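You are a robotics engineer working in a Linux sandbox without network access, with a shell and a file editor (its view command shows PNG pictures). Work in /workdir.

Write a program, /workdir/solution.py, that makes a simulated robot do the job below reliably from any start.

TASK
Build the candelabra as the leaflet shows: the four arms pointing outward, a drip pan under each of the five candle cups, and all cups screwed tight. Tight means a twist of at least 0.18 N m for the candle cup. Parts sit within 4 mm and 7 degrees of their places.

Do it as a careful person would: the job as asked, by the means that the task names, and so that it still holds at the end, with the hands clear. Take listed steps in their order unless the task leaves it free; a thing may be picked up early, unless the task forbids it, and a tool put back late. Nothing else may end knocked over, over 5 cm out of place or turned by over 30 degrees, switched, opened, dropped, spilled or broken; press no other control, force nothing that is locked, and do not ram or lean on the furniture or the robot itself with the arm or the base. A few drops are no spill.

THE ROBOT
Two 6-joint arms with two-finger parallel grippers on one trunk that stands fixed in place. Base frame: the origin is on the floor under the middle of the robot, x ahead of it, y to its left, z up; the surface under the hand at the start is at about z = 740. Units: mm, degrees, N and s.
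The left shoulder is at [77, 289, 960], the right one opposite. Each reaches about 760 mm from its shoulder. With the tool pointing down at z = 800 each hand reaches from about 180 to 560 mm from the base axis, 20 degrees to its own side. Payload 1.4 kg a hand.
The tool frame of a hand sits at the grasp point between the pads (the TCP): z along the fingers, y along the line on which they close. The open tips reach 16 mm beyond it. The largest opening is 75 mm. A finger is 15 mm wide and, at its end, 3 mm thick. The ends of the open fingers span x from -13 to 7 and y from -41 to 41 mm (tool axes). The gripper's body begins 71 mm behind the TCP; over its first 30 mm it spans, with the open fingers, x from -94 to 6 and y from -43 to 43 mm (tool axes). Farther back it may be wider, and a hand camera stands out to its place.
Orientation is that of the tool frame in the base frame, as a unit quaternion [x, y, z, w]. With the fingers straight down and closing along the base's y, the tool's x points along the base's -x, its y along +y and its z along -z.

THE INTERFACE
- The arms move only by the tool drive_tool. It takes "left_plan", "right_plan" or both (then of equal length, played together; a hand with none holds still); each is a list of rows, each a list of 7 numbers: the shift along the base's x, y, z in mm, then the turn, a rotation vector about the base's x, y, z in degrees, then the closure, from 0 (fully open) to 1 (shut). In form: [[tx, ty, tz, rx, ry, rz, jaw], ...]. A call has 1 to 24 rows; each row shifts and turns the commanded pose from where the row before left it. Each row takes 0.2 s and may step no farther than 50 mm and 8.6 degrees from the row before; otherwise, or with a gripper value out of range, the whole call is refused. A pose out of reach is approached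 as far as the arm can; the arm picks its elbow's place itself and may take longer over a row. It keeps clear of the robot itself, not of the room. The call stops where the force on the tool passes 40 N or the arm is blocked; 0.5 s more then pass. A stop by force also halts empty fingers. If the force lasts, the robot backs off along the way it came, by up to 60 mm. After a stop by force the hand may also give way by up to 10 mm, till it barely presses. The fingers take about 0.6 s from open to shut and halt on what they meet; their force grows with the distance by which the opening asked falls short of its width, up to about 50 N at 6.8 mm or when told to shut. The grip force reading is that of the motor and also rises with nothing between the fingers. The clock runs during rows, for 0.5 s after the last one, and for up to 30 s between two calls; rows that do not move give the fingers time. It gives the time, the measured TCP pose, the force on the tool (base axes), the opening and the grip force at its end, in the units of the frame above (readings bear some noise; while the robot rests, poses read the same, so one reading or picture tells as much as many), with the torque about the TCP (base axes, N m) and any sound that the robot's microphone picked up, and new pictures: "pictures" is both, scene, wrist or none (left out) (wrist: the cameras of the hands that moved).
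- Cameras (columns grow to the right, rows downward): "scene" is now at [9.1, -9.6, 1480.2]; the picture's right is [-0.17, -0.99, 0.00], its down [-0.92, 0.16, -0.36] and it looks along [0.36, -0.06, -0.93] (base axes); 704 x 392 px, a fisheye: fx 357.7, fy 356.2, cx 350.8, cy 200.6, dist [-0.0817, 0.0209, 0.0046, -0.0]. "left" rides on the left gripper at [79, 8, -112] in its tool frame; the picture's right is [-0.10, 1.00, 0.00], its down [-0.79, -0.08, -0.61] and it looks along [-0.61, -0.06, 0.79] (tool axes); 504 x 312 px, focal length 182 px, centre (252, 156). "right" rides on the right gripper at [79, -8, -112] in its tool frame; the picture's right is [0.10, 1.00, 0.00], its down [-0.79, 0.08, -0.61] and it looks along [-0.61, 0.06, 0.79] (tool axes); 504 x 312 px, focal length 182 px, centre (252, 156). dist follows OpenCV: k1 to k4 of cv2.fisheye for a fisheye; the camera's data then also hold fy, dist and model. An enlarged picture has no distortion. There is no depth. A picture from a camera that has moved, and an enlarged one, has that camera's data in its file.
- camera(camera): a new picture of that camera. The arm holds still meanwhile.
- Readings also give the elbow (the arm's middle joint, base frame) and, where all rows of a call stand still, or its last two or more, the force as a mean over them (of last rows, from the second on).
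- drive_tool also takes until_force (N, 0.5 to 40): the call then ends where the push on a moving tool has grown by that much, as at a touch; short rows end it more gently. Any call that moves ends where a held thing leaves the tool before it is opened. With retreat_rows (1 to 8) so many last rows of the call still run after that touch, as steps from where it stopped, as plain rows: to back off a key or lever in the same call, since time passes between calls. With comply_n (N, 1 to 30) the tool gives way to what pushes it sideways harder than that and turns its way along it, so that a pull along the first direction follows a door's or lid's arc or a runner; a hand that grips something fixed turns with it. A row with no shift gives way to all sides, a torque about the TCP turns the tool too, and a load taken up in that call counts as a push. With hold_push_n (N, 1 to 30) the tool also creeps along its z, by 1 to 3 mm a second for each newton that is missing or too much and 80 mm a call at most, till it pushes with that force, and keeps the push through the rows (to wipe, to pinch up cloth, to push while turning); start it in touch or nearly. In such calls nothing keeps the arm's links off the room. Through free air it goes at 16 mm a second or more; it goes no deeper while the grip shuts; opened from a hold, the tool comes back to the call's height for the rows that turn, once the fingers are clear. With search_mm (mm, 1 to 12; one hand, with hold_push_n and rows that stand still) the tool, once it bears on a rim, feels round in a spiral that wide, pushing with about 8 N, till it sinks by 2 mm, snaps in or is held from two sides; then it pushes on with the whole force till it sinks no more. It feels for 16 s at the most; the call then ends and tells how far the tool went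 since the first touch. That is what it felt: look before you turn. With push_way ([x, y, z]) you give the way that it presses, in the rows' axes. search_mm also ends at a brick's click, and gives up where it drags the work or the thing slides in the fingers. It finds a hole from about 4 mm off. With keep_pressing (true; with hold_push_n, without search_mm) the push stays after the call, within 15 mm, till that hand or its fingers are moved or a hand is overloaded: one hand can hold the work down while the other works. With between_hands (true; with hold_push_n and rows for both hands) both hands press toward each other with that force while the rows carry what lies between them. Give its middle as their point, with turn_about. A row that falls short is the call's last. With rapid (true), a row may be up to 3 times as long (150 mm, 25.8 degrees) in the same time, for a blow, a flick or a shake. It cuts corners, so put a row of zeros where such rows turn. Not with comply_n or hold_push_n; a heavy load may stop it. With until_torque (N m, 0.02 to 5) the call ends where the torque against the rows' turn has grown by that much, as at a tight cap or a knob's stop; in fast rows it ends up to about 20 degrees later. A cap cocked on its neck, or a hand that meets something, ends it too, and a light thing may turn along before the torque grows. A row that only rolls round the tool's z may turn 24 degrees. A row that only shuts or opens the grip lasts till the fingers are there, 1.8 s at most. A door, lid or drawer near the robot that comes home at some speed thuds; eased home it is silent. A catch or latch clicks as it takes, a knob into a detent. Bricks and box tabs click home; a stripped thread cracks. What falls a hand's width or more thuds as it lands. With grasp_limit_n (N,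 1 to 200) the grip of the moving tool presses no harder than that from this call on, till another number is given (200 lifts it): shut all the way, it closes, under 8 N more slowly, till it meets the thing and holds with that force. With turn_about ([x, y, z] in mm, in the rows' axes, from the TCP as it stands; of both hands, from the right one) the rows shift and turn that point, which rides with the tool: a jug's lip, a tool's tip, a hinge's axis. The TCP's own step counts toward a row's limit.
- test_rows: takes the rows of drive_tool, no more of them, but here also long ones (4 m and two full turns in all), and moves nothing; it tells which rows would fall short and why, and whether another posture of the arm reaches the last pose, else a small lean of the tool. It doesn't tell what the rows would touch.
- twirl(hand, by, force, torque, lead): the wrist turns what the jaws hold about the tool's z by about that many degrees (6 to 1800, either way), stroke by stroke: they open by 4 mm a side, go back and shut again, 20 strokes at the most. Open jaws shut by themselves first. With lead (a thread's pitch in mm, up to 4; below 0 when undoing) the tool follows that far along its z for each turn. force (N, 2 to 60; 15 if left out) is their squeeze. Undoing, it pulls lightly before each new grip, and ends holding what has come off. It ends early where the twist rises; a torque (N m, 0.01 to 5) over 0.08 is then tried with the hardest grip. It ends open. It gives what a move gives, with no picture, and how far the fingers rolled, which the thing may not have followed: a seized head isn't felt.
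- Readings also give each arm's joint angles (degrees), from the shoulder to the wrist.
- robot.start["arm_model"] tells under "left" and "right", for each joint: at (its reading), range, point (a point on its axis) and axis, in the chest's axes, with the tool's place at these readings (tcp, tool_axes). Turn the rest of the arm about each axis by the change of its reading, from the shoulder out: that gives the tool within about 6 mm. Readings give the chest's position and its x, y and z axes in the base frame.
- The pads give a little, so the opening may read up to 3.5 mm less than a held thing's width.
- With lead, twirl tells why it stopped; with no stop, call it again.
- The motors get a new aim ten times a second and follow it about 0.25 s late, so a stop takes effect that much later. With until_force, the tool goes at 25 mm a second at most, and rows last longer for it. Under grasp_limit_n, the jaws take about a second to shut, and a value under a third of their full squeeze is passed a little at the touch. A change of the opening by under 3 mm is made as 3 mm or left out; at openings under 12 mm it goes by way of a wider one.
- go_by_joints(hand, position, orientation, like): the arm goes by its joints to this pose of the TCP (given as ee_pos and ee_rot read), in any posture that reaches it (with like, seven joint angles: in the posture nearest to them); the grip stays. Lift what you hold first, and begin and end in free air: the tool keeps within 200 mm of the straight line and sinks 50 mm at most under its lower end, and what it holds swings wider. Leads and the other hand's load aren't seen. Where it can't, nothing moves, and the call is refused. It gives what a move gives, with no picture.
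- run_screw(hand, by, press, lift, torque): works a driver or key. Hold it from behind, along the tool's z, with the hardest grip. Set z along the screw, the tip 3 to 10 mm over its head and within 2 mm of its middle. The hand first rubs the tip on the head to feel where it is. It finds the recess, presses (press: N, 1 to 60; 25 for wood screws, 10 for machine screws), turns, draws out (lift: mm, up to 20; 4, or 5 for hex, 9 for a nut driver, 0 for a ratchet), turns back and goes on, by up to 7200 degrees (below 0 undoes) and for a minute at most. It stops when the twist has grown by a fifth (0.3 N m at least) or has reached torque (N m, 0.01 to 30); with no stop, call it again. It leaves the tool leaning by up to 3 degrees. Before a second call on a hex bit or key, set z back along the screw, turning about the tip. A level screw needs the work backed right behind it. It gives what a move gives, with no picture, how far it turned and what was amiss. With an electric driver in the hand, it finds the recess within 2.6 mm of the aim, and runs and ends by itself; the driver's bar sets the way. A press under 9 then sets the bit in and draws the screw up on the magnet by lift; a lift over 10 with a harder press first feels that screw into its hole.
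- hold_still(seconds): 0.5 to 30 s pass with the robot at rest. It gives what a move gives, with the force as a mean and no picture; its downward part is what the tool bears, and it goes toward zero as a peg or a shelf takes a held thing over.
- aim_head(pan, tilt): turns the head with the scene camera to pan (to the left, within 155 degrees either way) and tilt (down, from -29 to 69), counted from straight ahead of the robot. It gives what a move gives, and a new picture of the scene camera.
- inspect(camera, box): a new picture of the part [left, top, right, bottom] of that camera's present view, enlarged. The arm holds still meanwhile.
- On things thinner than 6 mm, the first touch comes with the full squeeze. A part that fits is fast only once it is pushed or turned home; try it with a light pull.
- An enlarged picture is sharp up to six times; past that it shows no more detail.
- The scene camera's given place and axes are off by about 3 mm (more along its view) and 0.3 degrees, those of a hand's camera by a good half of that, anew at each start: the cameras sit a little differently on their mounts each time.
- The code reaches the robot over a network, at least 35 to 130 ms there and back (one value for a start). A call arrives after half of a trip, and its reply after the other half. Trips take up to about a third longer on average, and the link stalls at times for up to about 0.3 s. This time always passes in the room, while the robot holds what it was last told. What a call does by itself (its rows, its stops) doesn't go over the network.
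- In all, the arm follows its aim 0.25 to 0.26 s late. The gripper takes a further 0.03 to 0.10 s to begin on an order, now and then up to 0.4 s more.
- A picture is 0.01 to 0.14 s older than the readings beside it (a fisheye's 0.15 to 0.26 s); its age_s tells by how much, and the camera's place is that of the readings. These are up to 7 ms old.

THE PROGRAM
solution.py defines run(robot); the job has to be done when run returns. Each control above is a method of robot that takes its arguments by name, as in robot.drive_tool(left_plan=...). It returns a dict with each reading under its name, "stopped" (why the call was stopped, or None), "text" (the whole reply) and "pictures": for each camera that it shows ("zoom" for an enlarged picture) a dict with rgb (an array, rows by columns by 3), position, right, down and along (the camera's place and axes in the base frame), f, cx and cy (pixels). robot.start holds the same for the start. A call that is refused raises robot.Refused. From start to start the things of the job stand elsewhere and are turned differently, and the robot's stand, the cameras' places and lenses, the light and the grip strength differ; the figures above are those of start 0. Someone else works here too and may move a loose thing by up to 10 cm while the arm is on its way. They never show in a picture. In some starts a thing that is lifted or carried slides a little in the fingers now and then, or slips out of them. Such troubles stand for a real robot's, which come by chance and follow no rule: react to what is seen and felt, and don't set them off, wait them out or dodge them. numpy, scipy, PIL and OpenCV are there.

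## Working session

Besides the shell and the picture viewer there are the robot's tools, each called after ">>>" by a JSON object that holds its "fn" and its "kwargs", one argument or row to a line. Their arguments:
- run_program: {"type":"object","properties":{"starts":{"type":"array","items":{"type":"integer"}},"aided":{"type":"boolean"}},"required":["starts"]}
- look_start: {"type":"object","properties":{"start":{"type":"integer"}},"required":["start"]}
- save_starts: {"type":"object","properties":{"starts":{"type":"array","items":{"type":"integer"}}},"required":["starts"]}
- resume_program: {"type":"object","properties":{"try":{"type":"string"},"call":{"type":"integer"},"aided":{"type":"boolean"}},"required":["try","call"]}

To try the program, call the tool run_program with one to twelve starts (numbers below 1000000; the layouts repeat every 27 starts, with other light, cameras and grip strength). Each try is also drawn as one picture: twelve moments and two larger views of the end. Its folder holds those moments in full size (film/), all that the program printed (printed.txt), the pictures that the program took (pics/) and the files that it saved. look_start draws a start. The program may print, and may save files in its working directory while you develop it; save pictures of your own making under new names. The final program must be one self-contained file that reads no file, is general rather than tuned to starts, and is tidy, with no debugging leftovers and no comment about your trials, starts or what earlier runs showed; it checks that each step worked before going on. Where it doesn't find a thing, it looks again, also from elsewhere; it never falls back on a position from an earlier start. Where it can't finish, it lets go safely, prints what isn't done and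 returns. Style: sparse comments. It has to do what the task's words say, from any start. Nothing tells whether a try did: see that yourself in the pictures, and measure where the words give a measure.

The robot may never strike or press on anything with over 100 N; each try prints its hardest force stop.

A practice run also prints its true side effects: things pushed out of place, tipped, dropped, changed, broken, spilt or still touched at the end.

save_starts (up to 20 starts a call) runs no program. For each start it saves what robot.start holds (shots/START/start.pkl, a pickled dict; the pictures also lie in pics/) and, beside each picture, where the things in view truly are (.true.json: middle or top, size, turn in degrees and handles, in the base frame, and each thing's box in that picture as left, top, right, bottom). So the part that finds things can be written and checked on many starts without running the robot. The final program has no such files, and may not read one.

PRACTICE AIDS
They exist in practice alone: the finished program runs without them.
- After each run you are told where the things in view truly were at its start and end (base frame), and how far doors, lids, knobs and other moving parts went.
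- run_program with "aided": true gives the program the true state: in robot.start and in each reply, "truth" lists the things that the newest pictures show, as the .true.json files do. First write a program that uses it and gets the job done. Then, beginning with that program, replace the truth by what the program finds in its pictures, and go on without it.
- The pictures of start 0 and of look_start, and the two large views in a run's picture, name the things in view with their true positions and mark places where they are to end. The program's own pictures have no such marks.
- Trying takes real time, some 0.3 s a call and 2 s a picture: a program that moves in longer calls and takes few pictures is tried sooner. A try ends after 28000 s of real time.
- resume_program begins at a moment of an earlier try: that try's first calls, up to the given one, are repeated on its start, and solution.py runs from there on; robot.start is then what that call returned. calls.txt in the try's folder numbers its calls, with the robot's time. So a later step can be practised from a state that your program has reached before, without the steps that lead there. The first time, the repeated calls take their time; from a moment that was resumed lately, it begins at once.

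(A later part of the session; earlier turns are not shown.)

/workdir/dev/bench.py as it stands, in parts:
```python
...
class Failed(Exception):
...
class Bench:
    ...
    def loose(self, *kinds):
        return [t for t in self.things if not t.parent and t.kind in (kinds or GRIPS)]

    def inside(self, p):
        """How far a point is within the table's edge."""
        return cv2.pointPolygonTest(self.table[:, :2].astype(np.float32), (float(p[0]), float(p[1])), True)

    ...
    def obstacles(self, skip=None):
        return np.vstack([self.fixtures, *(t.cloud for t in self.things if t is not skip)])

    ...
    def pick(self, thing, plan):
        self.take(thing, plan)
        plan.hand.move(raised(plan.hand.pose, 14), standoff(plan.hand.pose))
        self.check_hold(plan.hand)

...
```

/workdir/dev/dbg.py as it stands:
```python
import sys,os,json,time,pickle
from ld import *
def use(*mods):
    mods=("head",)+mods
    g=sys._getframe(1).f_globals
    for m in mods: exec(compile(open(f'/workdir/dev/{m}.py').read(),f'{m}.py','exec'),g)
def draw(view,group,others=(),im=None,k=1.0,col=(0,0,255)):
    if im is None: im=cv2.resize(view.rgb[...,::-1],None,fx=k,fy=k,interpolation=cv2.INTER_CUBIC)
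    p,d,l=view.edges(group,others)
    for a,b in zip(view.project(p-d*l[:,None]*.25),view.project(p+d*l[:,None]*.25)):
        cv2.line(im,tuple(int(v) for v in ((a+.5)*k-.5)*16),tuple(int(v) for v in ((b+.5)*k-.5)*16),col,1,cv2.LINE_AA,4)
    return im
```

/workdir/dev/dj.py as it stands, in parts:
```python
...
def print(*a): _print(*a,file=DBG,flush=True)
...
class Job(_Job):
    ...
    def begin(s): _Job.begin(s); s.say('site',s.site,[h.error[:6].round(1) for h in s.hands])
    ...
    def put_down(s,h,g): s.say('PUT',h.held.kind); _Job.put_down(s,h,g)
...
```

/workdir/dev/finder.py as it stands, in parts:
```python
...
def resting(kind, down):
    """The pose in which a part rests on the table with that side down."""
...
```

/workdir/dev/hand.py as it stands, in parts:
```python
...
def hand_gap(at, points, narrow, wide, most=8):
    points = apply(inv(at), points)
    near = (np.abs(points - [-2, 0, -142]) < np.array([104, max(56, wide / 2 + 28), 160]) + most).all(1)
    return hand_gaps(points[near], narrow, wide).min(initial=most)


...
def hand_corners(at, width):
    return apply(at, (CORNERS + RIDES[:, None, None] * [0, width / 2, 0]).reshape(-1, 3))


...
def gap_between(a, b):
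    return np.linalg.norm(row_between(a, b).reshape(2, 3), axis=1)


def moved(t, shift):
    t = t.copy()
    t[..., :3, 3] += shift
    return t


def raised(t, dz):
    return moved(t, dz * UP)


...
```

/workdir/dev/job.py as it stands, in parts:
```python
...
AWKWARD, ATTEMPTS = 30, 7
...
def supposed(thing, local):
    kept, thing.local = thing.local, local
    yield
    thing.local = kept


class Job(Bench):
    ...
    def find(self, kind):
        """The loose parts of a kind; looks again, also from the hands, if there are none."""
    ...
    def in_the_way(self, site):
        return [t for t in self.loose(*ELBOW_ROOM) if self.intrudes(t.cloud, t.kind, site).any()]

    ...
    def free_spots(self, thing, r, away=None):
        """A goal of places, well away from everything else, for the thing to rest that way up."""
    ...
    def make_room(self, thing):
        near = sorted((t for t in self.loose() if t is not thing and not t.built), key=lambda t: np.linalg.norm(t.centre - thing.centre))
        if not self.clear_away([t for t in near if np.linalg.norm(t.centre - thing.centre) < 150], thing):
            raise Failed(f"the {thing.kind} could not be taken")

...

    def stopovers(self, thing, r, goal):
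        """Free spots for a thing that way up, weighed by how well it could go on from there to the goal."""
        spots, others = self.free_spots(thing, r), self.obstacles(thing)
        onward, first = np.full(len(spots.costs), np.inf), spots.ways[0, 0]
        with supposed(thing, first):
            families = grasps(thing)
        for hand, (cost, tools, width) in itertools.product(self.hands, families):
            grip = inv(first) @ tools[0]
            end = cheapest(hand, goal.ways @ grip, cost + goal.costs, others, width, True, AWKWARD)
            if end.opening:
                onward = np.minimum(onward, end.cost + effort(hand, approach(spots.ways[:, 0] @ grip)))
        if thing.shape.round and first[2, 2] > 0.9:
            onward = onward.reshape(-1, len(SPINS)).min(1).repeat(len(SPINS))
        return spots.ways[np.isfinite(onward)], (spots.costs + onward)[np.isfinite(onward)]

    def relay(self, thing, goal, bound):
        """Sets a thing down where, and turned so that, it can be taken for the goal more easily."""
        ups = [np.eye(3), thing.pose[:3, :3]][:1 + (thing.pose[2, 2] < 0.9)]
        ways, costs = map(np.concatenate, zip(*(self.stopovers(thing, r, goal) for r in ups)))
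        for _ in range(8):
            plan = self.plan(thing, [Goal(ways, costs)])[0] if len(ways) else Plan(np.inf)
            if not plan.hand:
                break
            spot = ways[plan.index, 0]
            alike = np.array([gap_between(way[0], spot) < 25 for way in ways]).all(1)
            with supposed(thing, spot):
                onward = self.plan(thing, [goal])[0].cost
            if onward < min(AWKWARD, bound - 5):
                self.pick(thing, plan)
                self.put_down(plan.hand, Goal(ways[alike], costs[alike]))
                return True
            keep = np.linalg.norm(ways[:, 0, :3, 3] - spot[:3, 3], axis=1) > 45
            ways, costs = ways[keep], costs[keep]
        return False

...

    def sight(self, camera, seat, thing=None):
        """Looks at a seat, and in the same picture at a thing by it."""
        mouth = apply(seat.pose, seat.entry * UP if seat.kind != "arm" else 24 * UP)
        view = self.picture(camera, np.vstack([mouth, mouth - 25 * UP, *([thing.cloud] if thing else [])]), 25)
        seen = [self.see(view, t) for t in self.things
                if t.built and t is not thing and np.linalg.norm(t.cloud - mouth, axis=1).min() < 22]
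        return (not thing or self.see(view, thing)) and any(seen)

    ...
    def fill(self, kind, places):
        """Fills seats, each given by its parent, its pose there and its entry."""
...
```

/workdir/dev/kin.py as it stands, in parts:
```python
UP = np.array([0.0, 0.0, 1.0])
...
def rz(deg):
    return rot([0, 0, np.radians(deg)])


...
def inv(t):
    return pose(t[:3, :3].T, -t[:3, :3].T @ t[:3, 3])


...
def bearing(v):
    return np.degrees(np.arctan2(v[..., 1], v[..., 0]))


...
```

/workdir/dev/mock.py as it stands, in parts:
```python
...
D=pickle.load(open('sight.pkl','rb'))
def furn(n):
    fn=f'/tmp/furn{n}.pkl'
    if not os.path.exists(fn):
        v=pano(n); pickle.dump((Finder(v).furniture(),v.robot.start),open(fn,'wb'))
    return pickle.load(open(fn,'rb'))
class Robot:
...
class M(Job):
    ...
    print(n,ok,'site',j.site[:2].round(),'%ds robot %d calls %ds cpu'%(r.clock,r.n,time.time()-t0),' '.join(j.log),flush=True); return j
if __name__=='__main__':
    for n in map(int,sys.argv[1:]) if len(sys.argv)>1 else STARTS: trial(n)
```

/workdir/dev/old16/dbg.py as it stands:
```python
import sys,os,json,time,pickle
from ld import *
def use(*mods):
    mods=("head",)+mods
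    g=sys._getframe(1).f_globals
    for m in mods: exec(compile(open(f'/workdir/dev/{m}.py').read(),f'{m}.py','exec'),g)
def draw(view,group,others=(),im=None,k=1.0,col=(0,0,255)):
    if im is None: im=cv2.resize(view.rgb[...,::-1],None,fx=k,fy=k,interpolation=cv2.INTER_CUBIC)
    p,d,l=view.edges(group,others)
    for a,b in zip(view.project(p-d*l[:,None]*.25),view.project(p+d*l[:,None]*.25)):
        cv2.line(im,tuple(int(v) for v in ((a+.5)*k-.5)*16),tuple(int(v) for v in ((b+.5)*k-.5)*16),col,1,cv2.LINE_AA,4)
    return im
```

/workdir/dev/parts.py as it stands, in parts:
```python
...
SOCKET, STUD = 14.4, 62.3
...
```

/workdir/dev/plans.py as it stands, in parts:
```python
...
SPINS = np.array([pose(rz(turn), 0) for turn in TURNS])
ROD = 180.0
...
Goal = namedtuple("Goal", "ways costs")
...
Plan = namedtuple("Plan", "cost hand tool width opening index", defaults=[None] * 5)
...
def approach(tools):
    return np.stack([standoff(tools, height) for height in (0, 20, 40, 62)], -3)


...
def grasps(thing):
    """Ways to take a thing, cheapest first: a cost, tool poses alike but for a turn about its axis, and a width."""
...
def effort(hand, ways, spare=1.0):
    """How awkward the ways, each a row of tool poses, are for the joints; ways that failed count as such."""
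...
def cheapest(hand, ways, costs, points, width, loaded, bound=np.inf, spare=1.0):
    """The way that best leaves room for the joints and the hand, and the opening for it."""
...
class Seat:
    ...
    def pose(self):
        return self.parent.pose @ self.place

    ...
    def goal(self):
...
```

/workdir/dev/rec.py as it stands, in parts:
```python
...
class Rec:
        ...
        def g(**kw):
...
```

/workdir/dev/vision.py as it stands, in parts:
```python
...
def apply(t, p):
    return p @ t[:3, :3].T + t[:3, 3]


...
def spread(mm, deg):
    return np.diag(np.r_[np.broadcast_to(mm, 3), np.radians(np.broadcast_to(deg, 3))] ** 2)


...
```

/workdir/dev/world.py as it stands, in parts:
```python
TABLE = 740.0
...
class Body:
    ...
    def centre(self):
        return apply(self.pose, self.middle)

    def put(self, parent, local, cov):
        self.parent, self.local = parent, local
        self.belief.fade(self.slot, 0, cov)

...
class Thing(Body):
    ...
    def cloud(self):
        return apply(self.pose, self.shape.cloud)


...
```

View /tmp/a.png

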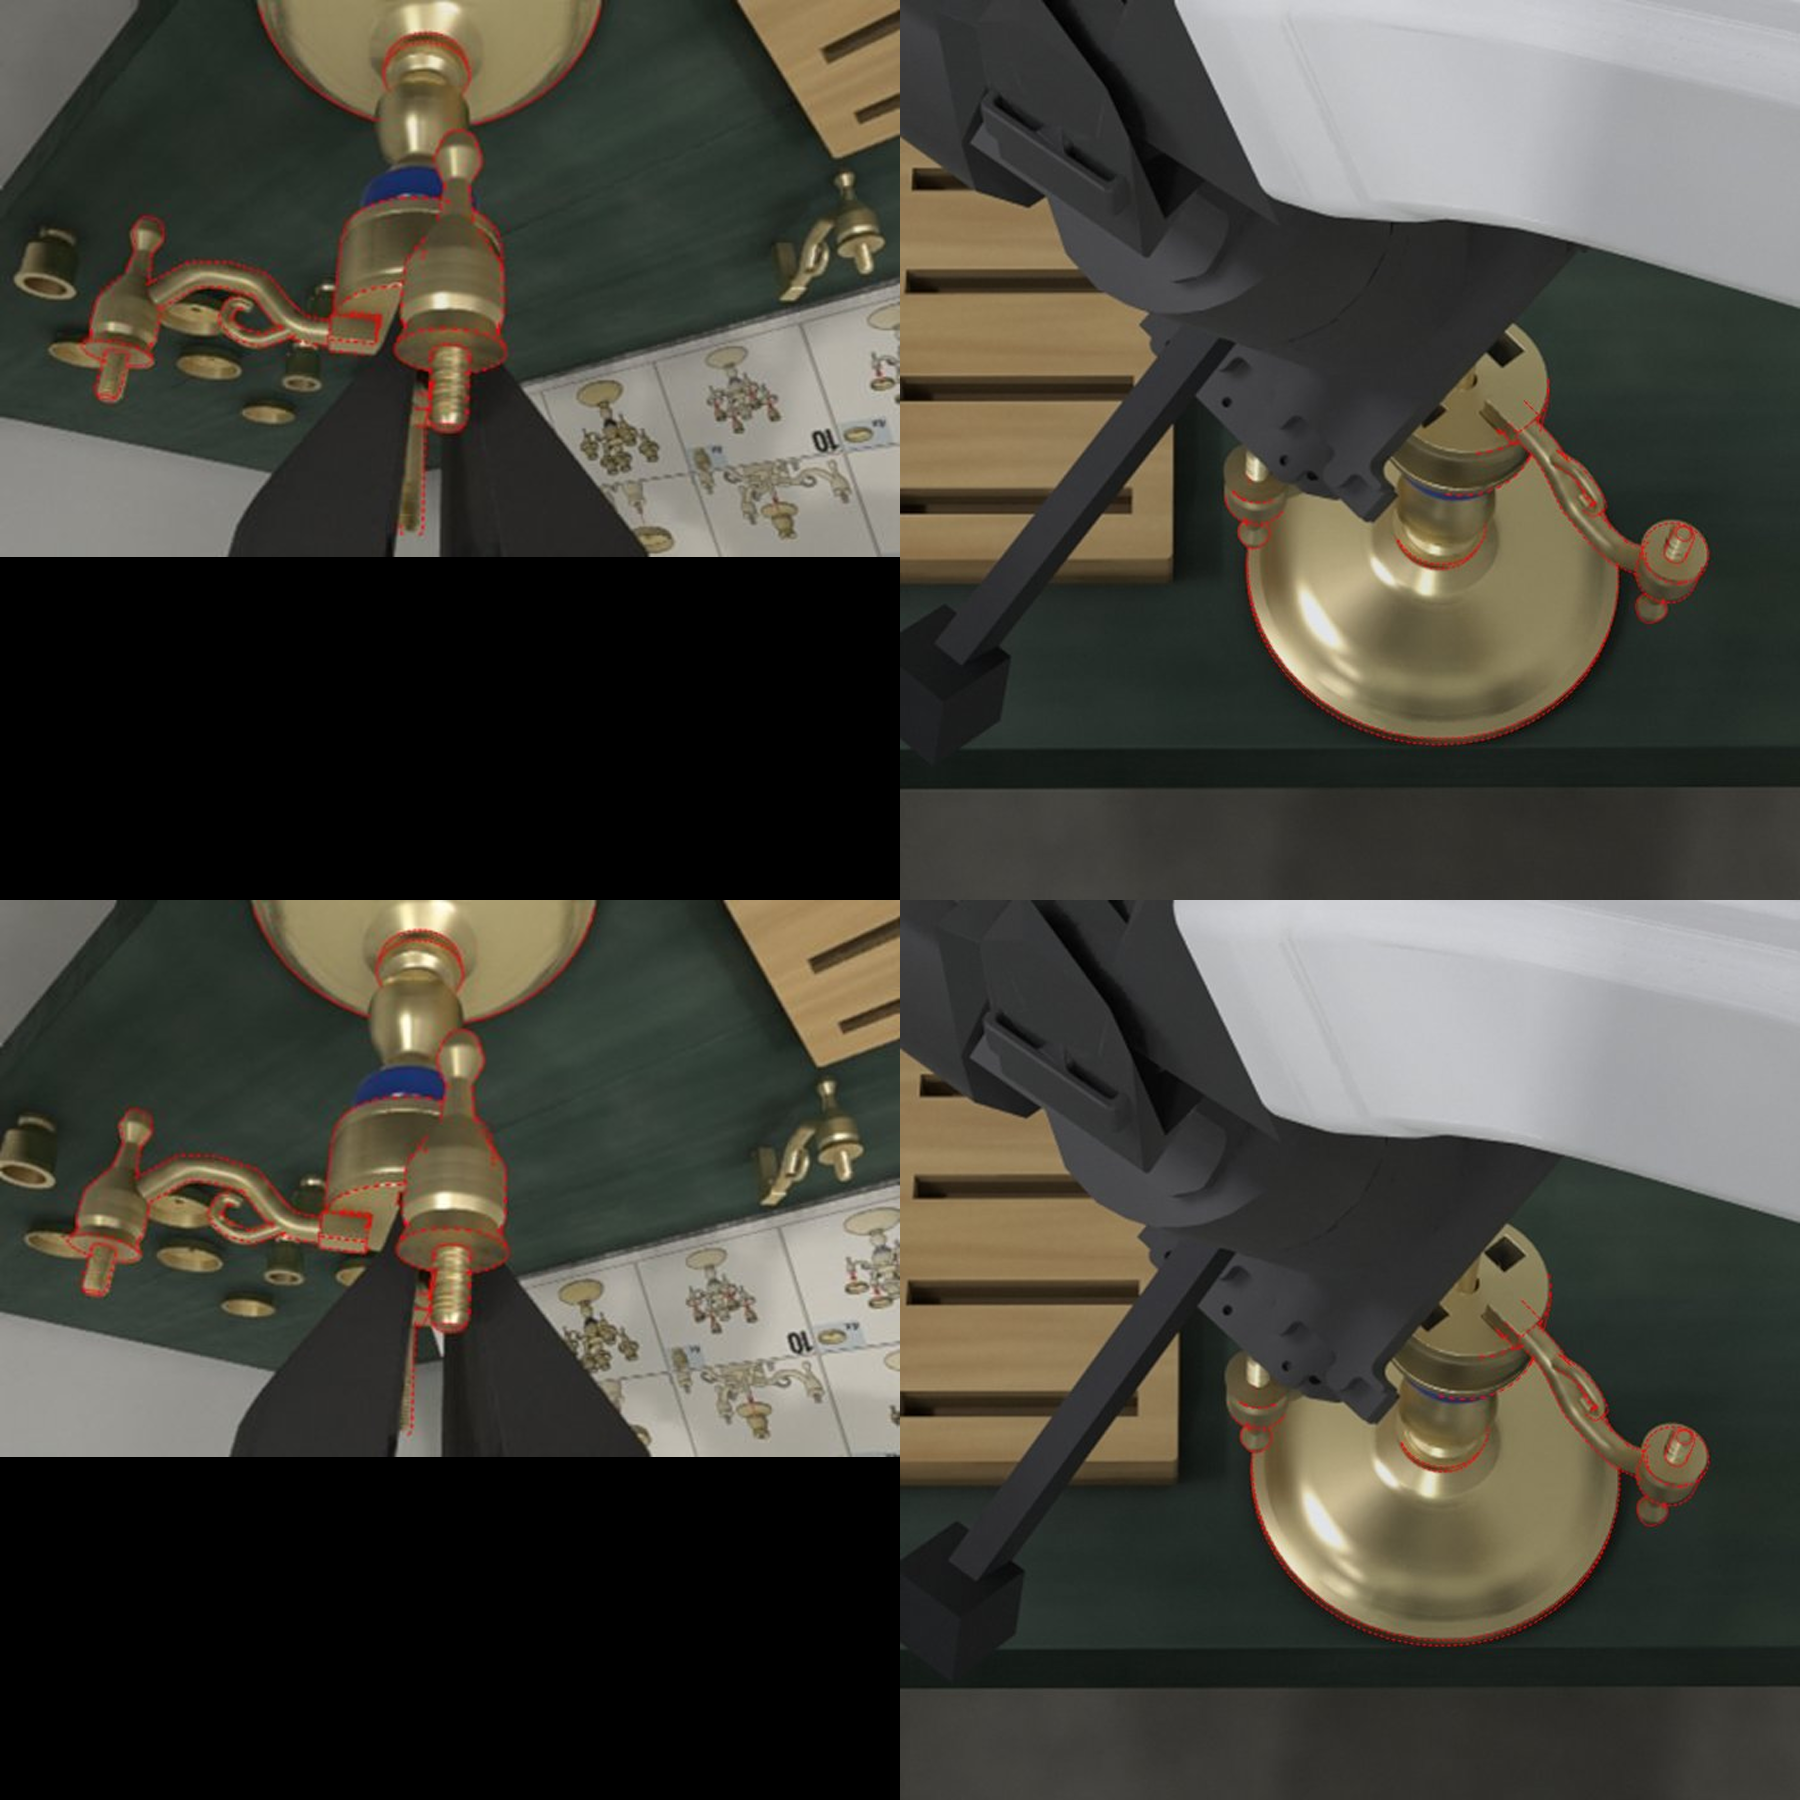

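```bash
cd /workdir/dev; cat pv.py; cat > mock2.py <<'E'
from mock import *
def fallen(n,kind,seed,down=(0,1,0),verbose=False):
    rng=np.random.default_rng(seed); f,start=furn(n); r=Robot(start); j=M(r); r.job=j; j.furn=f; j.layout=D[n]; j.log=[]
    j.begin(); j.foot.local=pose(np.eye(3),j.site)
    j.things=[t for t in j.things if t.kind in('rack','foot') or t not in j.in_the_way(j.site) or t.kind==kind or not setattr(t,'local',moved(t.local,[0,2000,0]))]
    def mount(k,parent,place):
        t=j.loose(k)[0]; t.put(parent,place,spread(.3,.3)); t.built=True; return t
    stages=[('stem',34),('bead',79),('hub',97),('arm',0),('neck',130.4),('pan',166.4),('cup',171.1)]
    outer=kind in('pan','cup') and seed%3
    for k,h in stages:
        if k=='arm':
            places=[(hub,spin@pose(np.eye(3),[SOCKET,0,2]),24) for spin in SPINS[::9]]
            if kind=='arm':
                left=rng.integers(4); [mount(k,*p[:2]) for i,p in enumerate(places) if i!=left]; place=places[left]; break
            arms=[mount(k,*p[:2]) for p in places]; continue
        if k==kind and not outer: place=(j.foot,raised(np.eye(4),h),ROD-h); break
        t=mount(k,j.foot,pose(rz(45),h*UP)); hub=t if k=='hub' else locals().get('hub')
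    else:
        for k,h in (('pan',40),('cup',44.7)):
            places=[(a,pose(np.eye(3),[STUD,0,h]),52-h) for a in arms]; left=rng.integers(4) if k==kind else -1
            [mount(k,*p[:2]) for i,p in enumerate(places) if i!=left]
            if k==kind: place=places[left]; break
    for t in j.loose(kind)[1:]: j.things.remove(t)
    t=j.loose(kind)[0]; home=t.centre.copy() if abs(t.centre[1])<900 else np.array([400,300,740.])
    rest=resting(kind,np.array(down)*(rng.choice([1,-1]) if down[1] else 1))
    for _ in range(999):
        p=j.site+rng.uniform(0,1)*(home-j.site)+rng.normal(0,45,3); t.local=pose(rz(rng.uniform(0,360)),[*p[:2],TABLE])@rest
        if cKDTree(j.obstacles(t)).query(t.cloud)[0].min()>3 and j.inside(t.centre)>25 and np.linalg.norm(t.cloud[:,:2]-j.site[:2],axis=1).min()>60 and not any((np.abs(apply(inv(k.pose),t.cloud)[:,:2])<[51,81]).all(1).any() for k in j.loose('rack')): break
    at=t.centre.round(); hd=bearing(t.pose[:3,2 if t.shape.round else 0]); t0=time.time(); j.screw=lambda s:None; j.troubles=2; j.t=t; j.place=place
    if verbose: return j
    try: j.fill(kind,[place]); ok='ok'
    except (Failed,KeyError) as e: ok='FAILED'
    print(n,kind,seed,ok,'site',j.site[:2].round(),'at',at[:2],'d %.0f hd %.0f'%(np.linalg.norm(at[:2]-j.site[:2]),hd),'%ds'%(time.time()-t0),' '.join(j.log),flush=True)
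if __name__=='__main__':
    kind=sys.argv[1]; a,b=map(int,sys.argv[2:4])
    for s in range(a,b): fallen(s%20,kind,s,(0,0,1) if len(sys.argv)>4 else (0,1,0))
E
(timeout 550 python3 mock2.py stem 0 16 > /tmp/o1 2>&1 &  timeout 550 python3 mock2.py arm 0 16 > /tmp/o2 2>&1; wait); cut -c1-150 /tmp/o1 /tmp/o2 | grep -v RECOVER
```

```text
from dbg import *
use('kin','shapes','vision','parts','world')
np.set_printoptions(suppress=True,precision=2,linewidth=170)
STARTS=list(range(20))
def seq(fn):
    with open(fn,'rb') as f:
        while True:
            try: yield pickle.load(f)
            except EOFError: return
def unstrip(r):
    r=dict(r); r['pictures']={k:{a:(b if a!='rgb' else cv2.imdecode(b,1)[...,::-1].copy()) for a,b in p.items()} for k,p in r['pictures'].items()}; return r
class Fake:
    def __init__(s,n):
        s.L=list(seq(f'/workdir/runs/%s_start{n}/log.seq'%('018' if n in (10,11,13,14,15,16,17,19) else '015'))); s.start=unstrip(s.L[0][2]); s.i=3
        s.truth=[e[2]['truth'] for e in s.L if e[0]=='aim_head'][0]
    def inspect(s,**kw): s.i+=1; return unstrip(s.L[s.i][2])
def pano(n):
    r=Fake(n); bel=Belief(); head=Body(bel,None,camera_pose(r.L[3][2]['pictures']['scene']),spread(0,0)); sc=Camera(r,bel,'scene',head,np.eye(4),spread([1.8,1.8,3],.2))
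    v=sc.panorama(np.array([(x,y,740) for x in (180,470,800) for y in (-760,0,760)],float),4); v.robot=r; return v
0 stem 0 ok site [375. -15.] at [438.  73.] d 108 hd -121 9s stemL0/23*>_ stemL35/6v24
1 stem 1 ok site [375.  15.] at [545.  69.] d 178 hd -118 0s stemR45/5
2 stem 2 ok site [360.  15.] at [378. 119.] d 106 hd 112 0s stemL35/10v16
3 stem 3 ok site [360.   0.] at [405.  78.] d 90 hd 66 0s stemL20/12v64
4 stem 4 ok site [360. -15.] at [478. 159.] d 210 hd 43 0s stemL15/20v64
5 stem 5 ok site [360.  30.] at [333. 250.] d 222 hd -146 0s stemL35/10v16
6 stem 6 ok site [360.  15.] at [303. 141.] d 138 hd 42 16s armL20/15> stemR10/11>_ stemL40/12v32
7 stem 7 ok site [435. -15.] at [ 494. -108.] d 110 hd -136 6s stemR5/15>_ stemL40/8v24
8 stem 8 ok site [390.  15.] at [589. -97.] d 228 hd 51 6s stemR30/12>_ stemR10/19v56
9 stem 9 ok site [360.  30.] at [337. 152.] d 124 hd -95 1s stemR30/19v48
10 stem 10 ok site [375.   0.] at [596. 139.] d 261 hd -153 7s armL20/15> stemL45/12v48
11 stem 11 ok site [375. -60.] at [564. -93.] d 192 hd 64 7s stemR25/12>_ stemR20/9v40
12 stem 12 ok site [360.   0.] at [330. 142.] d 145 hd -7 7s stemR15/15>_ stemR40/5v8
13 stem 13 ok site [360. -15.] at [ 552. -209.] d 273 hd -109 0s stemR45/6
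14 stem 14 ok site [360.   0.] at [290. -87.] d 112 hd -73 0s stemR45/6
15 stem 15 ok site [375.  15.] at [461. -84.] d 131 hd -37 0s stemR15/14v56
0 arm 0 FAILED site [375. -15.] at [440.  29.] d 78 hd -35 13s cupL10/5> neckL20/8>
1 arm 1 FAILED site [375.  15.] at [500.  85.] d 143 hd 149 11s 
2 arm 2 FAILED site [360.  15.] at [281. 101.] d 117 hd 128 5s armR6/49*
3 arm 3 FAILED site [360.   0.] at [427.  98.] d 119 hd 145 8s neckL20/8>
4 arm 4 FAILED site [360. -15.] at [475. 183.] d 229 hd 132 12s 
5 arm 5 FAILED site [360.  30.] at [261. 148.] d 154 hd 134 37s cupL10/6>
6 arm 6 FAILED site [360.  15.] at [519. 159.] d 215 hd -1 19s 
7 arm 7 FAILED site [435. -15.] at [640.  14.] d 207 hd -49 1s 
    !! gap 0.8 room 49 left [407. 397. 759.] arm from [407. 397. 760.] to [407. 397. 759.] other [ 340. -240.  985.] ['armL4/48*'] ['put_down', 'stand
8 arm 8 ok site [390.  15.] at [499.  64.] d 120 hd -28 6s armL4/48*>_ armL15/25*
    !! gap 0.8 room 39 right [ 321. -314.  760.] arm from [ 321. -314.  761.] to [ 321. -314.  760.] other [ 275.  325. 1035.] ['armR11/51*'] ['put_do
9 arm 9 ok site [360.  30.] at [309. 150.] d 130 hd -34 10s armR11/51*>_ armR15/25*
10 arm 10 FAILED site [375.   0.] at [439.  99.] d 118 hd -67 7s neckR25/10>
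11 arm 11 FAILED site [375. -60.] at [536. -58.] d 161 hd -22 1s 
12 arm 12 ok site [360.   0.] at [283. 287.] d 297 hd 5 4s panL15/3> armL20/26*
13 arm 13 FAILED site [360. -15.] at [675. 136.] d 349 hd -23 2s 
14 arm 14 ok site [360.   0.] at [392. 154.] d 157 hd 179 0s armL20/26*
15 arm 15 FAILED site [375.  15.] at [529.  -1.] d 155 hd 49 2s 
```

```bash
cd /workdir/dev; cp -r . /tmp/dev_before20 2>/dev/null; python3 - <<'E'
import re
s=open('job.py').read()
a=s.index('    def relay(self'); b=s.index('    def sight(self')
s=s[:a]+'''    def relay(self, thing, goal, ups, bound):
        """Sets a thing down, one of these ways up, so that it can be taken for the goal at less than that cost."""
        ways, costs = map(np.concatenate, zip(*(self.stopovers(thing, r, goal, bound) for r in ups)))
        for _ in range(12):
            plan = self.plan(thing, [Goal(ways, costs)])[0] if len(ways) else Plan(np.inf)
            if not plan.hand:
                break
            spot = ways[plan.index, 0]
            mm, deg = np.array([gap_between(way[0], spot) for way in ways]).T
            with supposed(thing, spot):
                onward = self.plan(thing, [goal])[0].cost
            if onward < bound:
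                self.pick(thing, plan)
                self.put_down(plan.hand, Goal(ways[(mm < 25) & (deg < 15)], costs[(mm < 25) & (deg < 15)]))
                return True
            ways, costs = ways[mm > 45], costs[mm > 45]
        return False

    def prepare(self, thing, goal, cost):
        """Moves a thing to where it is easier to take for the goal; a fallen one may first have to be stood up."""
        up, r = np.eye(3), thing.pose[:3, :3]
        if self.relay(thing, goal, [up] if r[2, 2] > 0.9 else [up, r], min(AWKWARD, cost - 5)):
            return True
        side = r if r[2, 2] > -0.8 else resting(thing.kind, [0, 1, 0])[:3, :3]
        return r[2, 2] < 0.9 and cost > 1.5 * AWKWARD and self.relay(thing, self.free_spots(thing, up), [side], 2 * AWKWARD)

    def choose(self, seats):
        """The part, seat and grasp to go on with, so that the other seats stay easy to fill."""
        for _ in range(7):
            things, goals = self.find(seats[0].kind), [seat.goal() for seat in seats]
            plans = [self.plan(thing, goals) for thing in things]
            costs = np.array([[plan.cost for plan in row] for row in plans])
            i, k = min(zip(*linear_sum_assignment(np.minimum(costs, 60))), key=lambda pair: costs[pair])
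            if costs[i, k] < AWKWARD or not self.prepare(things[i], goals[k], costs[i, k]):
                if plans[i][k].hand:
                    return things[i], seats[k], plans[i][k]
                self.make_room(things[i])
        raise Failed(f"no grasp served for a {seats[0].kind}")

'''+s[b:]
s=s.replace("def stopovers(self, thing, r, goal):","def stopovers(self, thing, r, goal, bound):").replace("others, width, True, AWKWARD)","others, width, True, bound)")
open('job.py','w').write(s)
E
(timeout 550 python3 mock2.py cup 0 16 > /tmp/o1 2>&1 &  timeout 550 python3 mock2.py arm 0 16 > /tmp/o2 2>&1; wait); cut -c1-150 /tmp/o1 /tmp/o2 | grep -v RECOVER; grep -h stock ../runs/019_start1/dbg.txt | tail -1 | cut -c1-700; grep -h stock ../runs/019_start7/dbg.txt | tail -1 | cut -c1-700
```

```text
0 cup 0 ok site [375. -15.] at [ 437. -111.] d 114 hd -121 3s cupR45/15> cupR15/4
1 cup 1 ok site [375.  15.] at [ 560. -118.] d 228 hd 62 4s cupR35/19>_ cupR35/8
2 cup 2 ok site [360.  15.] at [ 382. -108.] d 125 hd -8 0s cupR20/18*
3 cup 3 FAILED site [360.   0.] at [354. -83.] d 83 hd 66 28s panR15/3>
4 cup 4 ok site [360. -15.] at [ 505. -124.] d 181 hd 46 4s cupR10/17>_ cupR35/8
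5 cup 5 FAILED site [360.  30.] at [431.  77.] d 85 hd 48 19s 
6 cup 6 ok site [360.  15.] at [ 381. -165.] d 181 hd 93 0s cupR0/8
7 cup 7 ok site [435. -15.] at [ 558. -246.] d 262 hd -136 3s cupR45/15> cupR20/5
8 cup 8 ok site [390.  15.] at [ 560. -206.] d 279 hd -129 5s cupR45/14> cupR10/4
9 cup 9 ok site [360.  30.] at [ 346. -126.] d 157 hd -95 0s cupR35/9
10 cup 10 FAILED site [375.   0.] at [591.  59.] d 224 hd -153 13s 
11 cup 11 ok site [375. -60.] at [ 580. -262.] d 288 hd 64 3s cupR40/18>_ cupL15/5
12 cup 12 ok site [360.   0.] at [ 402. -135.] d 141 hd -7 0s cupR10/4
13 cup 13 ok site [360. -15.] at [602. -33.] d 243 hd -109 4s cupR45/15> cupR15/4
14 cup 14 ok site [360.   0.] at [ 359. -167.] d 167 hd 107 4s cupR25/17>_ cupL15/5
15 cup 15 ok site [375.  15.] at [ 459. -358.] d 382 hd -37 0s cupR5/4
0 arm 0 FAILED site [375. -15.] at [440.  29.] d 78 hd -35 86s cupL10/5> neckL20/8>
1 arm 1 FAILED site [375.  15.] at [500.  85.] d 143 hd 149 51s 
2 arm 2 FAILED site [360.  15.] at [281. 101.] d 117 hd 128 5s armR6/49*
3 arm 3 FAILED site [360.   0.] at [427.  98.] d 119 hd 145 59s neckL20/8>
4 arm 4 FAILED site [360. -15.] at [475. 183.] d 229 hd 132 72s 
5 arm 5 FAILED site [360.  30.] at [261. 148.] d 154 hd 134 176s cupL10/6>
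6 arm 6 FAILED site [360.  15.] at [519. 159.] d 215 hd -1 85s 
219 t297 stock [('bead', 534, 386, 749, 1.0), ('rack', 336, 216, 749, 1.0), ('hub', 503, 303, 753, 1.0), ('cup', 268, -236, 757, 1.0), ('cup', 391, -140, 757, 1.0), ('cup', 446, -204, 756, 1.0), ('cup', 287, -301, 756, 1.0), ('cup', 510, -300, 756, 1.0), ('arm', 425, 302, 766, 1.0), ('foot', 374, 24, 830, 1.0), ('arm', 234, 274, 766, 1.0), ('neck', 336, 381, 758, 1.0), ('arm', 292, 499, 746, 0.03), ('arm', 605, 340, 766, 1.0), ('pan', 472, -140, 746, 1.0), ('pan', 352, -216, 746, 1.0), ('pan', 290, -110, 746, 1.0), ('pan', 407, -335, 746, 1.0), ('pan', 433, 457, 746, 1.0), ('stem', 482, 30, 753, -0.08)]
318 t366 stock [('bead', 649, 294, 749, 1.0), ('rack', 363, 297, 749, 1.0), ('hub', 624, 204, 753, 1.0), ('cup', 577, -223, 756, 1.0), ('cup', 442, -403, 756, 1.0), ('cup', 589, -395, 756, 1.0), ('cup', 563, -342, 756, 1.0), ('cup', 424, -467, 756, 1.0), ('foot', 502, 351, 830, 1.0), ('stem', 502, 352, 763, 1.0), ('arm', 483, -211, 766, 1.0), ('arm', 461, -144, 766, 1.0), ('neck', 571, 121, 758, 1.0), ('arm', 667, 66, 766, 1.0), ('pan', 403, -283, 746, 1.0), ('pan', 668, -187, 746, 1.0), ('pan', 499, -340, 746, 1.0), ('pan', 576, -104, 746, 1.0), ('pan', 568, -550, 746, 1.0)]
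```

```bash
cd /workdir/dev; cat > /tmp/d.py <<'E'
from mock2 import *
for n,kind in ((4,'arm'),(6,'arm'),(10,'cup')):
    j=fallen(n,kind,n,verbose=True); t=j.t; fam=grasps(t); every=j.obstacles(); print(n,len(fam),t.pose[:3,:3].round(2))
    for cost,tools,width in fam:
        T=tools[0]; g=inv(t.pose)@T; o=[]
        for h in j.hands:
            c=cheapest(h,approach(tools),cost,every,width,False); o.append('%s eff %.1f c %.1f'%(h.side[0],effort(h,approach(tools))[0],c.cost))
        lean=np.degrees(np.arcsin(-T[2,0]))
        if any('c inf' not in x for x in o) or abs(lean)<2: print('  cost %.1f w %.1f lean %.0f at'%(cost,width,lean),g[:3,3].round(),'z',g[:3,2].round(1),'tips %.1f'%(hand_corners(T,width)[:64,2].min()-TABLE),'gap %.1f %.1f'%(hand_gap(T,every,width+10,width+10),hand_gap(T,every,width+16,width+16)),*o)
E
PYTHONPATH=. python3 /tmp/d.py | cut -c1-170 | head -120
```

```text
Traceback (most recent call last):
  File "/tmp/d.py", line 1, in <module>
    from mock2 import *
  File "/workdir/dev/mock2.py", line 1, in <module>
    from mock import *
  File "/workdir/dev/mock.py", line 1, in <module>
    from pv import *
  File "/workdir/dev/pv.py", line 1, in <module>
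    from dbg import *
  File "/workdir/dev/dbg.py", line 2, in <module>
    from ld import *
  File "/workdir/dev/ld.py", line 1, in <module>
    import pickle,cv2,numpy as np,sys
ModuleNotFoundError: No module named 'cv2'
```

```bash
cd /workdir/dev; python3 - < /tmp/d.py | cut -c1-170 | head -120
```

```text
4 321 [[-0.66  0.04  0.75]
 [ 0.75 -0.05  0.66]
 [ 0.07  1.   -0.  ]]
  cost 8.7 w 16.0 lean -0 at [62.  8. 32.] z [ 0. -1.  0.] tips -0.2 gap 3.5 3.8 l eff 1.3 c inf r eff inf c inf
  cost 8.7 w 16.0 lean -0 at [62.  8. 34.] z [ 0. -1.  0.] tips -0.2 gap 2.0 2.6 l eff inf c inf r eff inf c inf
  cost 9.7 w 8.0 lean -0 at [ 0.  8. 16.] z [ 0. -1.  0.] tips -4.2 gap -1.8 -0.3 l eff 1.4 c inf r eff inf c inf
  cost 9.7 w 8.0 lean -0 at [ 0.  8. 18.] z [ 0. -1.  0.] tips -4.2 gap 0.3 0.3 l eff 8.7 c inf r eff inf c inf
  cost 11.7 w 16.0 lean -0 at [62. 10. 32.] z [ 0. -1.  0.] tips 1.4 gap 3.5 4.1 l eff 1.3 c inf r eff inf c inf
  cost 11.7 w 16.0 lean -0 at [62. 10. 34.] z [ 0. -1.  0.] tips 1.4 gap 2.0 3.0 l eff inf c inf r eff inf c inf
  cost 12.4 w 16.0 lean -0 at [66.  7. 32.] z [-0.5 -0.9  0. ] tips -3.4 gap 3.9 3.3 l eff 1.1 c inf r eff inf c inf
  cost 12.4 w 16.0 lean -0 at [66.  7. 34.] z [-0.5 -0.9  0. ] tips -3.4 gap 3.9 5.0 l eff inf c inf r eff inf c inf
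  cost 12.7 w 8.0 lean -0 at [ 0. 10. 16.] z [ 0. -1.  0.] tips -2.6 gap -1.4 -0.1 l eff 1.4 c inf r eff inf c inf
  cost 12.7 w 8.0 lean -0 at [ 0. 10. 18.] z [ 0. -1.  0.] tips -2.6 gap 0.8 0.9 l eff 8.7 c inf r eff inf c inf
  cost 13.6 w 16.0 lean -0 at [58.  7. 32.] z [ 0.5 -0.9  0. ] tips -4.0 gap -8.9 -8.9 l eff inf c inf r eff inf c inf
  cost 15.4 w 16.0 lean -0 at [67.  8. 32.] z [-0.5 -0.9  0. ] tips -1.9 gap 4.0 4.5 l eff 1.1 c inf r eff inf c inf
  cost 15.4 w 16.0 lean -0 at [67.  8. 34.] z [-0.5 -0.9  0. ] tips -1.9 gap 3.8 5.6 l eff inf c inf r eff inf c inf
  cost 15.7 w 16.0 lean -0 at [62. 12. 33.] z [ 0. -1.  0.] tips 3.3 gap 4.2 4.4 l eff 1.3 c 23.7 r eff inf c inf
  cost 15.7 w 16.0 lean -0 at [62. 12. 33.] z [ 0. -1.  0.] tips 3.3 gap 2.2 3.8 l eff inf c inf r eff inf c inf
  cost 15.9 w 16.0 lean -5 at [62. 12. 34.] z [ 0.  -1.  -0.1] tips 3.3 gap 4.4 4.5 l eff 1.2 c 23.9 r eff inf c inf
  cost 15.9 w 16.0 lean 5 at [62. 12. 32.] z [ 0.  -1.   0.1] tips 3.3 gap 4.2 4.4 l eff 1.3 c 24.0 r eff inf c inf
  cost 16.2 w 16.0 lean -10 at [62. 12. 35.] z [ 0.  -1.  -0.2] tips 3.3 gap 4.5 4.6 l eff 1.2 c 24.1 r eff inf c inf
  cost 16.2 w 16.0 lean 10 at [62. 12. 31.] z [ 0.  -1.   0.2] tips 3.3 gap 4.0 4.3 l eff 1.3 c 24.3 r eff inf c inf
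  cost 16.4 w 16.0 lean -15 at [62. 12. 36.] z [ 0.  -1.  -0.3] tips 3.3 gap 4.4 4.7 l eff 4.7 c 27.9 r eff inf c inf
  cost 16.6 w 16.0 lean -0 at [58.  8. 32.] z [ 0.5 -0.9  0. ] tips -2.7 gap -8.8 -8.8 l eff inf c inf r eff inf c inf
  cost 16.7 w 8.0 lean -0 at [-0. 12. 17.] z [ 0. -1.  0.] tips -0.7 gap -0.7 0.3 l eff 1.4 c inf r eff inf c inf
  cost 16.7 w 8.0 lean -0 at [ 0. 12. 17.] z [ 0. -1.  0.] tips -0.7 gap 1.4 1.7 l eff 8.6 c inf r eff inf c inf
  cost 19.4 w 16.0 lean -0 at [68. 10. 33.] z [-0.5 -0.9  0. ] tips -0.2 gap 4.4 5.8 l eff 1.1 c inf r eff inf c inf
  cost 19.4 w 16.0 lean -0 at [68. 10. 33.] z [-0.5 -0.9  0. ] tips -0.2 gap 4.2 6.0 l eff inf c inf r eff inf c inf
  cost 20.6 w 16.0 lean -0 at [57. 10. 33.] z [ 0.5 -0.9  0. ] tips -1.1 gap -9.7 -9.7 l eff inf c inf r eff inf c inf
  cost 20.6 w 16.0 lean -0 at [57. 10. 33.] z [ 0.5 -0.9  0. ] tips -1.1 gap -0.7 -1.8 l eff inf c inf r eff inf c inf
6 321 [[ 1.   -0.07 -0.01]
 [-0.01  0.   -1.  ]
 [ 0.07  1.   -0.  ]]
  cost 8.7 w 16.0 lean -0 at [62.  8. 32.] z [ 0. -1.  0.] tips -0.2 gap 3.5 3.8 l eff 2.6 c inf r eff inf c inf
  cost 8.7 w 16.0 lean -0 at [62.  8. 34.] z [ 0. -1.  0.] tips -0.2 gap 2.0 2.6 l eff 2.5 c inf r eff inf c inf
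  cost 9.7 w 8.0 lean -0 at [ 0.  8. 16.] z [ 0. -1.  0.] tips -4.2 gap -1.8 -0.3 l eff 1.7 c inf r eff inf c inf
  cost 9.7 w 8.0 lean -0 at [ 0.  8. 18.] z [ 0. -1.  0.] tips -4.2 gap 0.3 0.3 l eff 2.5 c inf r eff inf c inf
  cost 11.7 w 16.0 lean -0 at [62. 10. 32.] z [ 0. -1.  0.] tips 1.4 gap 3.5 4.1 l eff 2.6 c inf r eff inf c inf
  cost 11.7 w 16.0 lean -0 at [62. 10. 34.] z [ 0. -1.  0.] tips 1.4 gap 2.0 3.0 l eff 2.5 c inf r eff inf c inf
  cost 12.4 w 16.0 lean -0 at [66.  7. 32.] z [-0.5 -0.9  0. ] tips -3.4 gap -52.7 -52.7 l eff inf c inf r eff inf c inf
  cost 12.4 w 16.0 lean -0 at [66.  7. 34.] z [-0.5 -0.9  0. ] tips -3.4 gap -53.3 -53.3 l eff inf c inf r eff inf c inf
  cost 12.7 w 8.0 lean -0 at [ 0. 10. 16.] z [ 0. -1.  0.] tips -2.6 gap -1.4 -0.1 l eff 1.7 c inf r eff inf c inf
  cost 12.7 w 8.0 lean -0 at [ 0. 10. 18.] z [ 0. -1.  0.] tips -2.6 gap 0.8 0.9 l eff 2.5 c inf r eff inf c inf
  cost 13.6 w 16.0 lean -0 at [58.  7. 32.] z [ 0.5 -0.9  0. ] tips -4.0 gap -2.7 -2.7 l eff 1.7 c inf r eff inf c inf
  cost 15.4 w 16.0 lean -0 at [67.  8. 32.] z [-0.5 -0.9  0. ] tips -1.9 gap -52.6 -52.6 l eff inf c inf r eff inf c inf
  cost 15.4 w 16.0 lean -0 at [67.  8. 34.] z [-0.5 -0.9  0. ] tips -1.9 gap -53.2 -53.2 l eff inf c inf r eff inf c inf
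  cost 15.7 w 16.0 lean -0 at [62. 12. 33.] z [ 0. -1.  0.] tips 3.3 gap 4.2 4.4 l eff 2.6 c 25.1 r eff inf c inf
  cost 15.7 w 16.0 lean -0 at [62. 12. 33.] z [ 0. -1.  0.] tips 3.3 gap 2.2 3.8 l eff 2.5 c 27.4 r eff inf c inf
  cost 15.9 w 16.0 lean -5 at [62. 12. 34.] z [ 0.  -1.  -0.1] tips 3.3 gap 4.4 4.5 l eff 4.2 c 26.9 r eff inf c inf
  cost 15.9 w 16.0 lean 5 at [62. 12. 32.] z [ 0.  -1.   0.1] tips 3.3 gap 4.2 4.4 l eff 1.8 c 24.4 r eff inf c inf
  cost 15.9 w 16.0 lean -5 at [62. 12. 32.] z [ 0.  -1.   0.1] tips 3.3 gap 2.0 2.9 l eff 2.5 c 29.1 r eff inf c inf
  cost 15.9 w 16.0 lean 5 at [62. 12. 34.] z [ 0.  -1.  -0.1] tips 3.3 gap 3.0 4.5 l eff 2.6 c 27.7 r eff inf c inf
  cost 16.2 w 16.0 lean 10 at [62. 12. 31.] z [ 0.  -1.   0.2] tips 3.3 gap 4.0 4.3 l eff 1.8 c 24.7 r eff inf c inf
  cost 16.2 w 16.0 lean -10 at [62. 12. 31.] z [ 0.  -1.   0.2] tips 3.3 gap 1.9 2.5 l eff 2.5 c 31.5 r eff inf c inf
  cost 16.2 w 16.0 lean 10 at [62. 12. 35.] z [ 0.  -1.  -0.2] tips 3.3 gap 3.4 4.7 l eff 4.0 c 28.4 r eff inf c inf
  cost 16.4 w 16.0 lean -15 at [62. 12. 30.] z [ 0.  -1.   0.3] tips 3.3 gap 0.8 2.0 l eff 2.4 c 36.8 r eff inf c inf
  cost 16.6 w 16.0 lean -0 at [58.  8. 32.] z [ 0.5 -0.9  0. ] tips -2.7 gap -2.8 -2.8 l eff 1.7 c inf r eff inf c inf
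  cost 16.7 w 8.0 lean -0 at [-0. 12. 17.] z [ 0. -1.  0.] tips -0.7 gap -0.7 0.3 l eff 1.7 c inf r eff inf c inf
  cost 16.7 w 8.0 lean -0 at [ 0. 12. 17.] z [ 0. -1.  0.] tips -0.7 gap 1.4 1.7 l eff 2.5 c inf r eff inf c inf
  cost 19.4 w 16.0 lean -0 at [68. 10. 33.] z [-0.5 -0.9  0. ] tips -0.2 gap -52.5 -52.5 l eff inf c inf r eff inf c inf
  cost 19.4 w 16.0 lean -0 at [68. 10. 33.] z [-0.5 -0.9  0. ] tips -0.2 gap -53.2 -53.2 l eff inf c inf r eff inf c inf
  cost 20.6 w 16.0 lean -0 at [57. 10. 33.] z [ 0.5 -0.9  0. ] tips -1.1 gap -2.7 -2.7 l eff 1.7 c inf r eff inf c inf
  cost 20.6 w 16.0 lean -0 at [57. 10. 33.] z [ 0.5 -0.9  0. ] tips -1.1 gap -0.7 -1.8 l eff 2.5 c inf r eff inf c inf
10 96 [[ 0.46  0.07 -0.89]
 [-0.89  0.04 -0.45]
 [ 0.    1.    0.08]]
  cost 0.0 w 29.0 lean -0 at [ 0.  4. 28.] z [ 0.  -1.  -0.1] tips 1.8 gap 5.5 8.0 l eff inf c inf r eff inf c inf
  cost 0.0 w 29.0 lean -0 at [ 0.  4. 22.] z [ 0.  -1.  -0.1] tips 1.8 gap 5.5 8.0 l eff inf c inf r eff inf c inf
  cost 3.0 w 29.0 lean -0 at [-0.  9. 27.] z [ 0.  -1.  -0.1] tips 7.4 gap 5.4 8.0 l eff inf c inf r eff inf c inf
  cost 3.0 w 29.0 lean -0 at [ 0. 10. 25.] z [ 0.  -1.  -0.1] tips 7.4 gap 5.4 8.0 l eff inf c inf r eff inf c inf
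  cost 7.0 w 29.0 lean -0 at [ 0. 11. 26.] z [ 0.  -1.  -0.1] tips 9.3 gap 5.4 8.0 l eff inf c inf r eff inf c inf
  cost 7.0 w 29.0 lean -0 at [ 0. 11. 26.] z [ 0.  -1.  -0.1] tips 9.3 gap 5.4 8.0 l eff inf c inf r eff inf c inf
```

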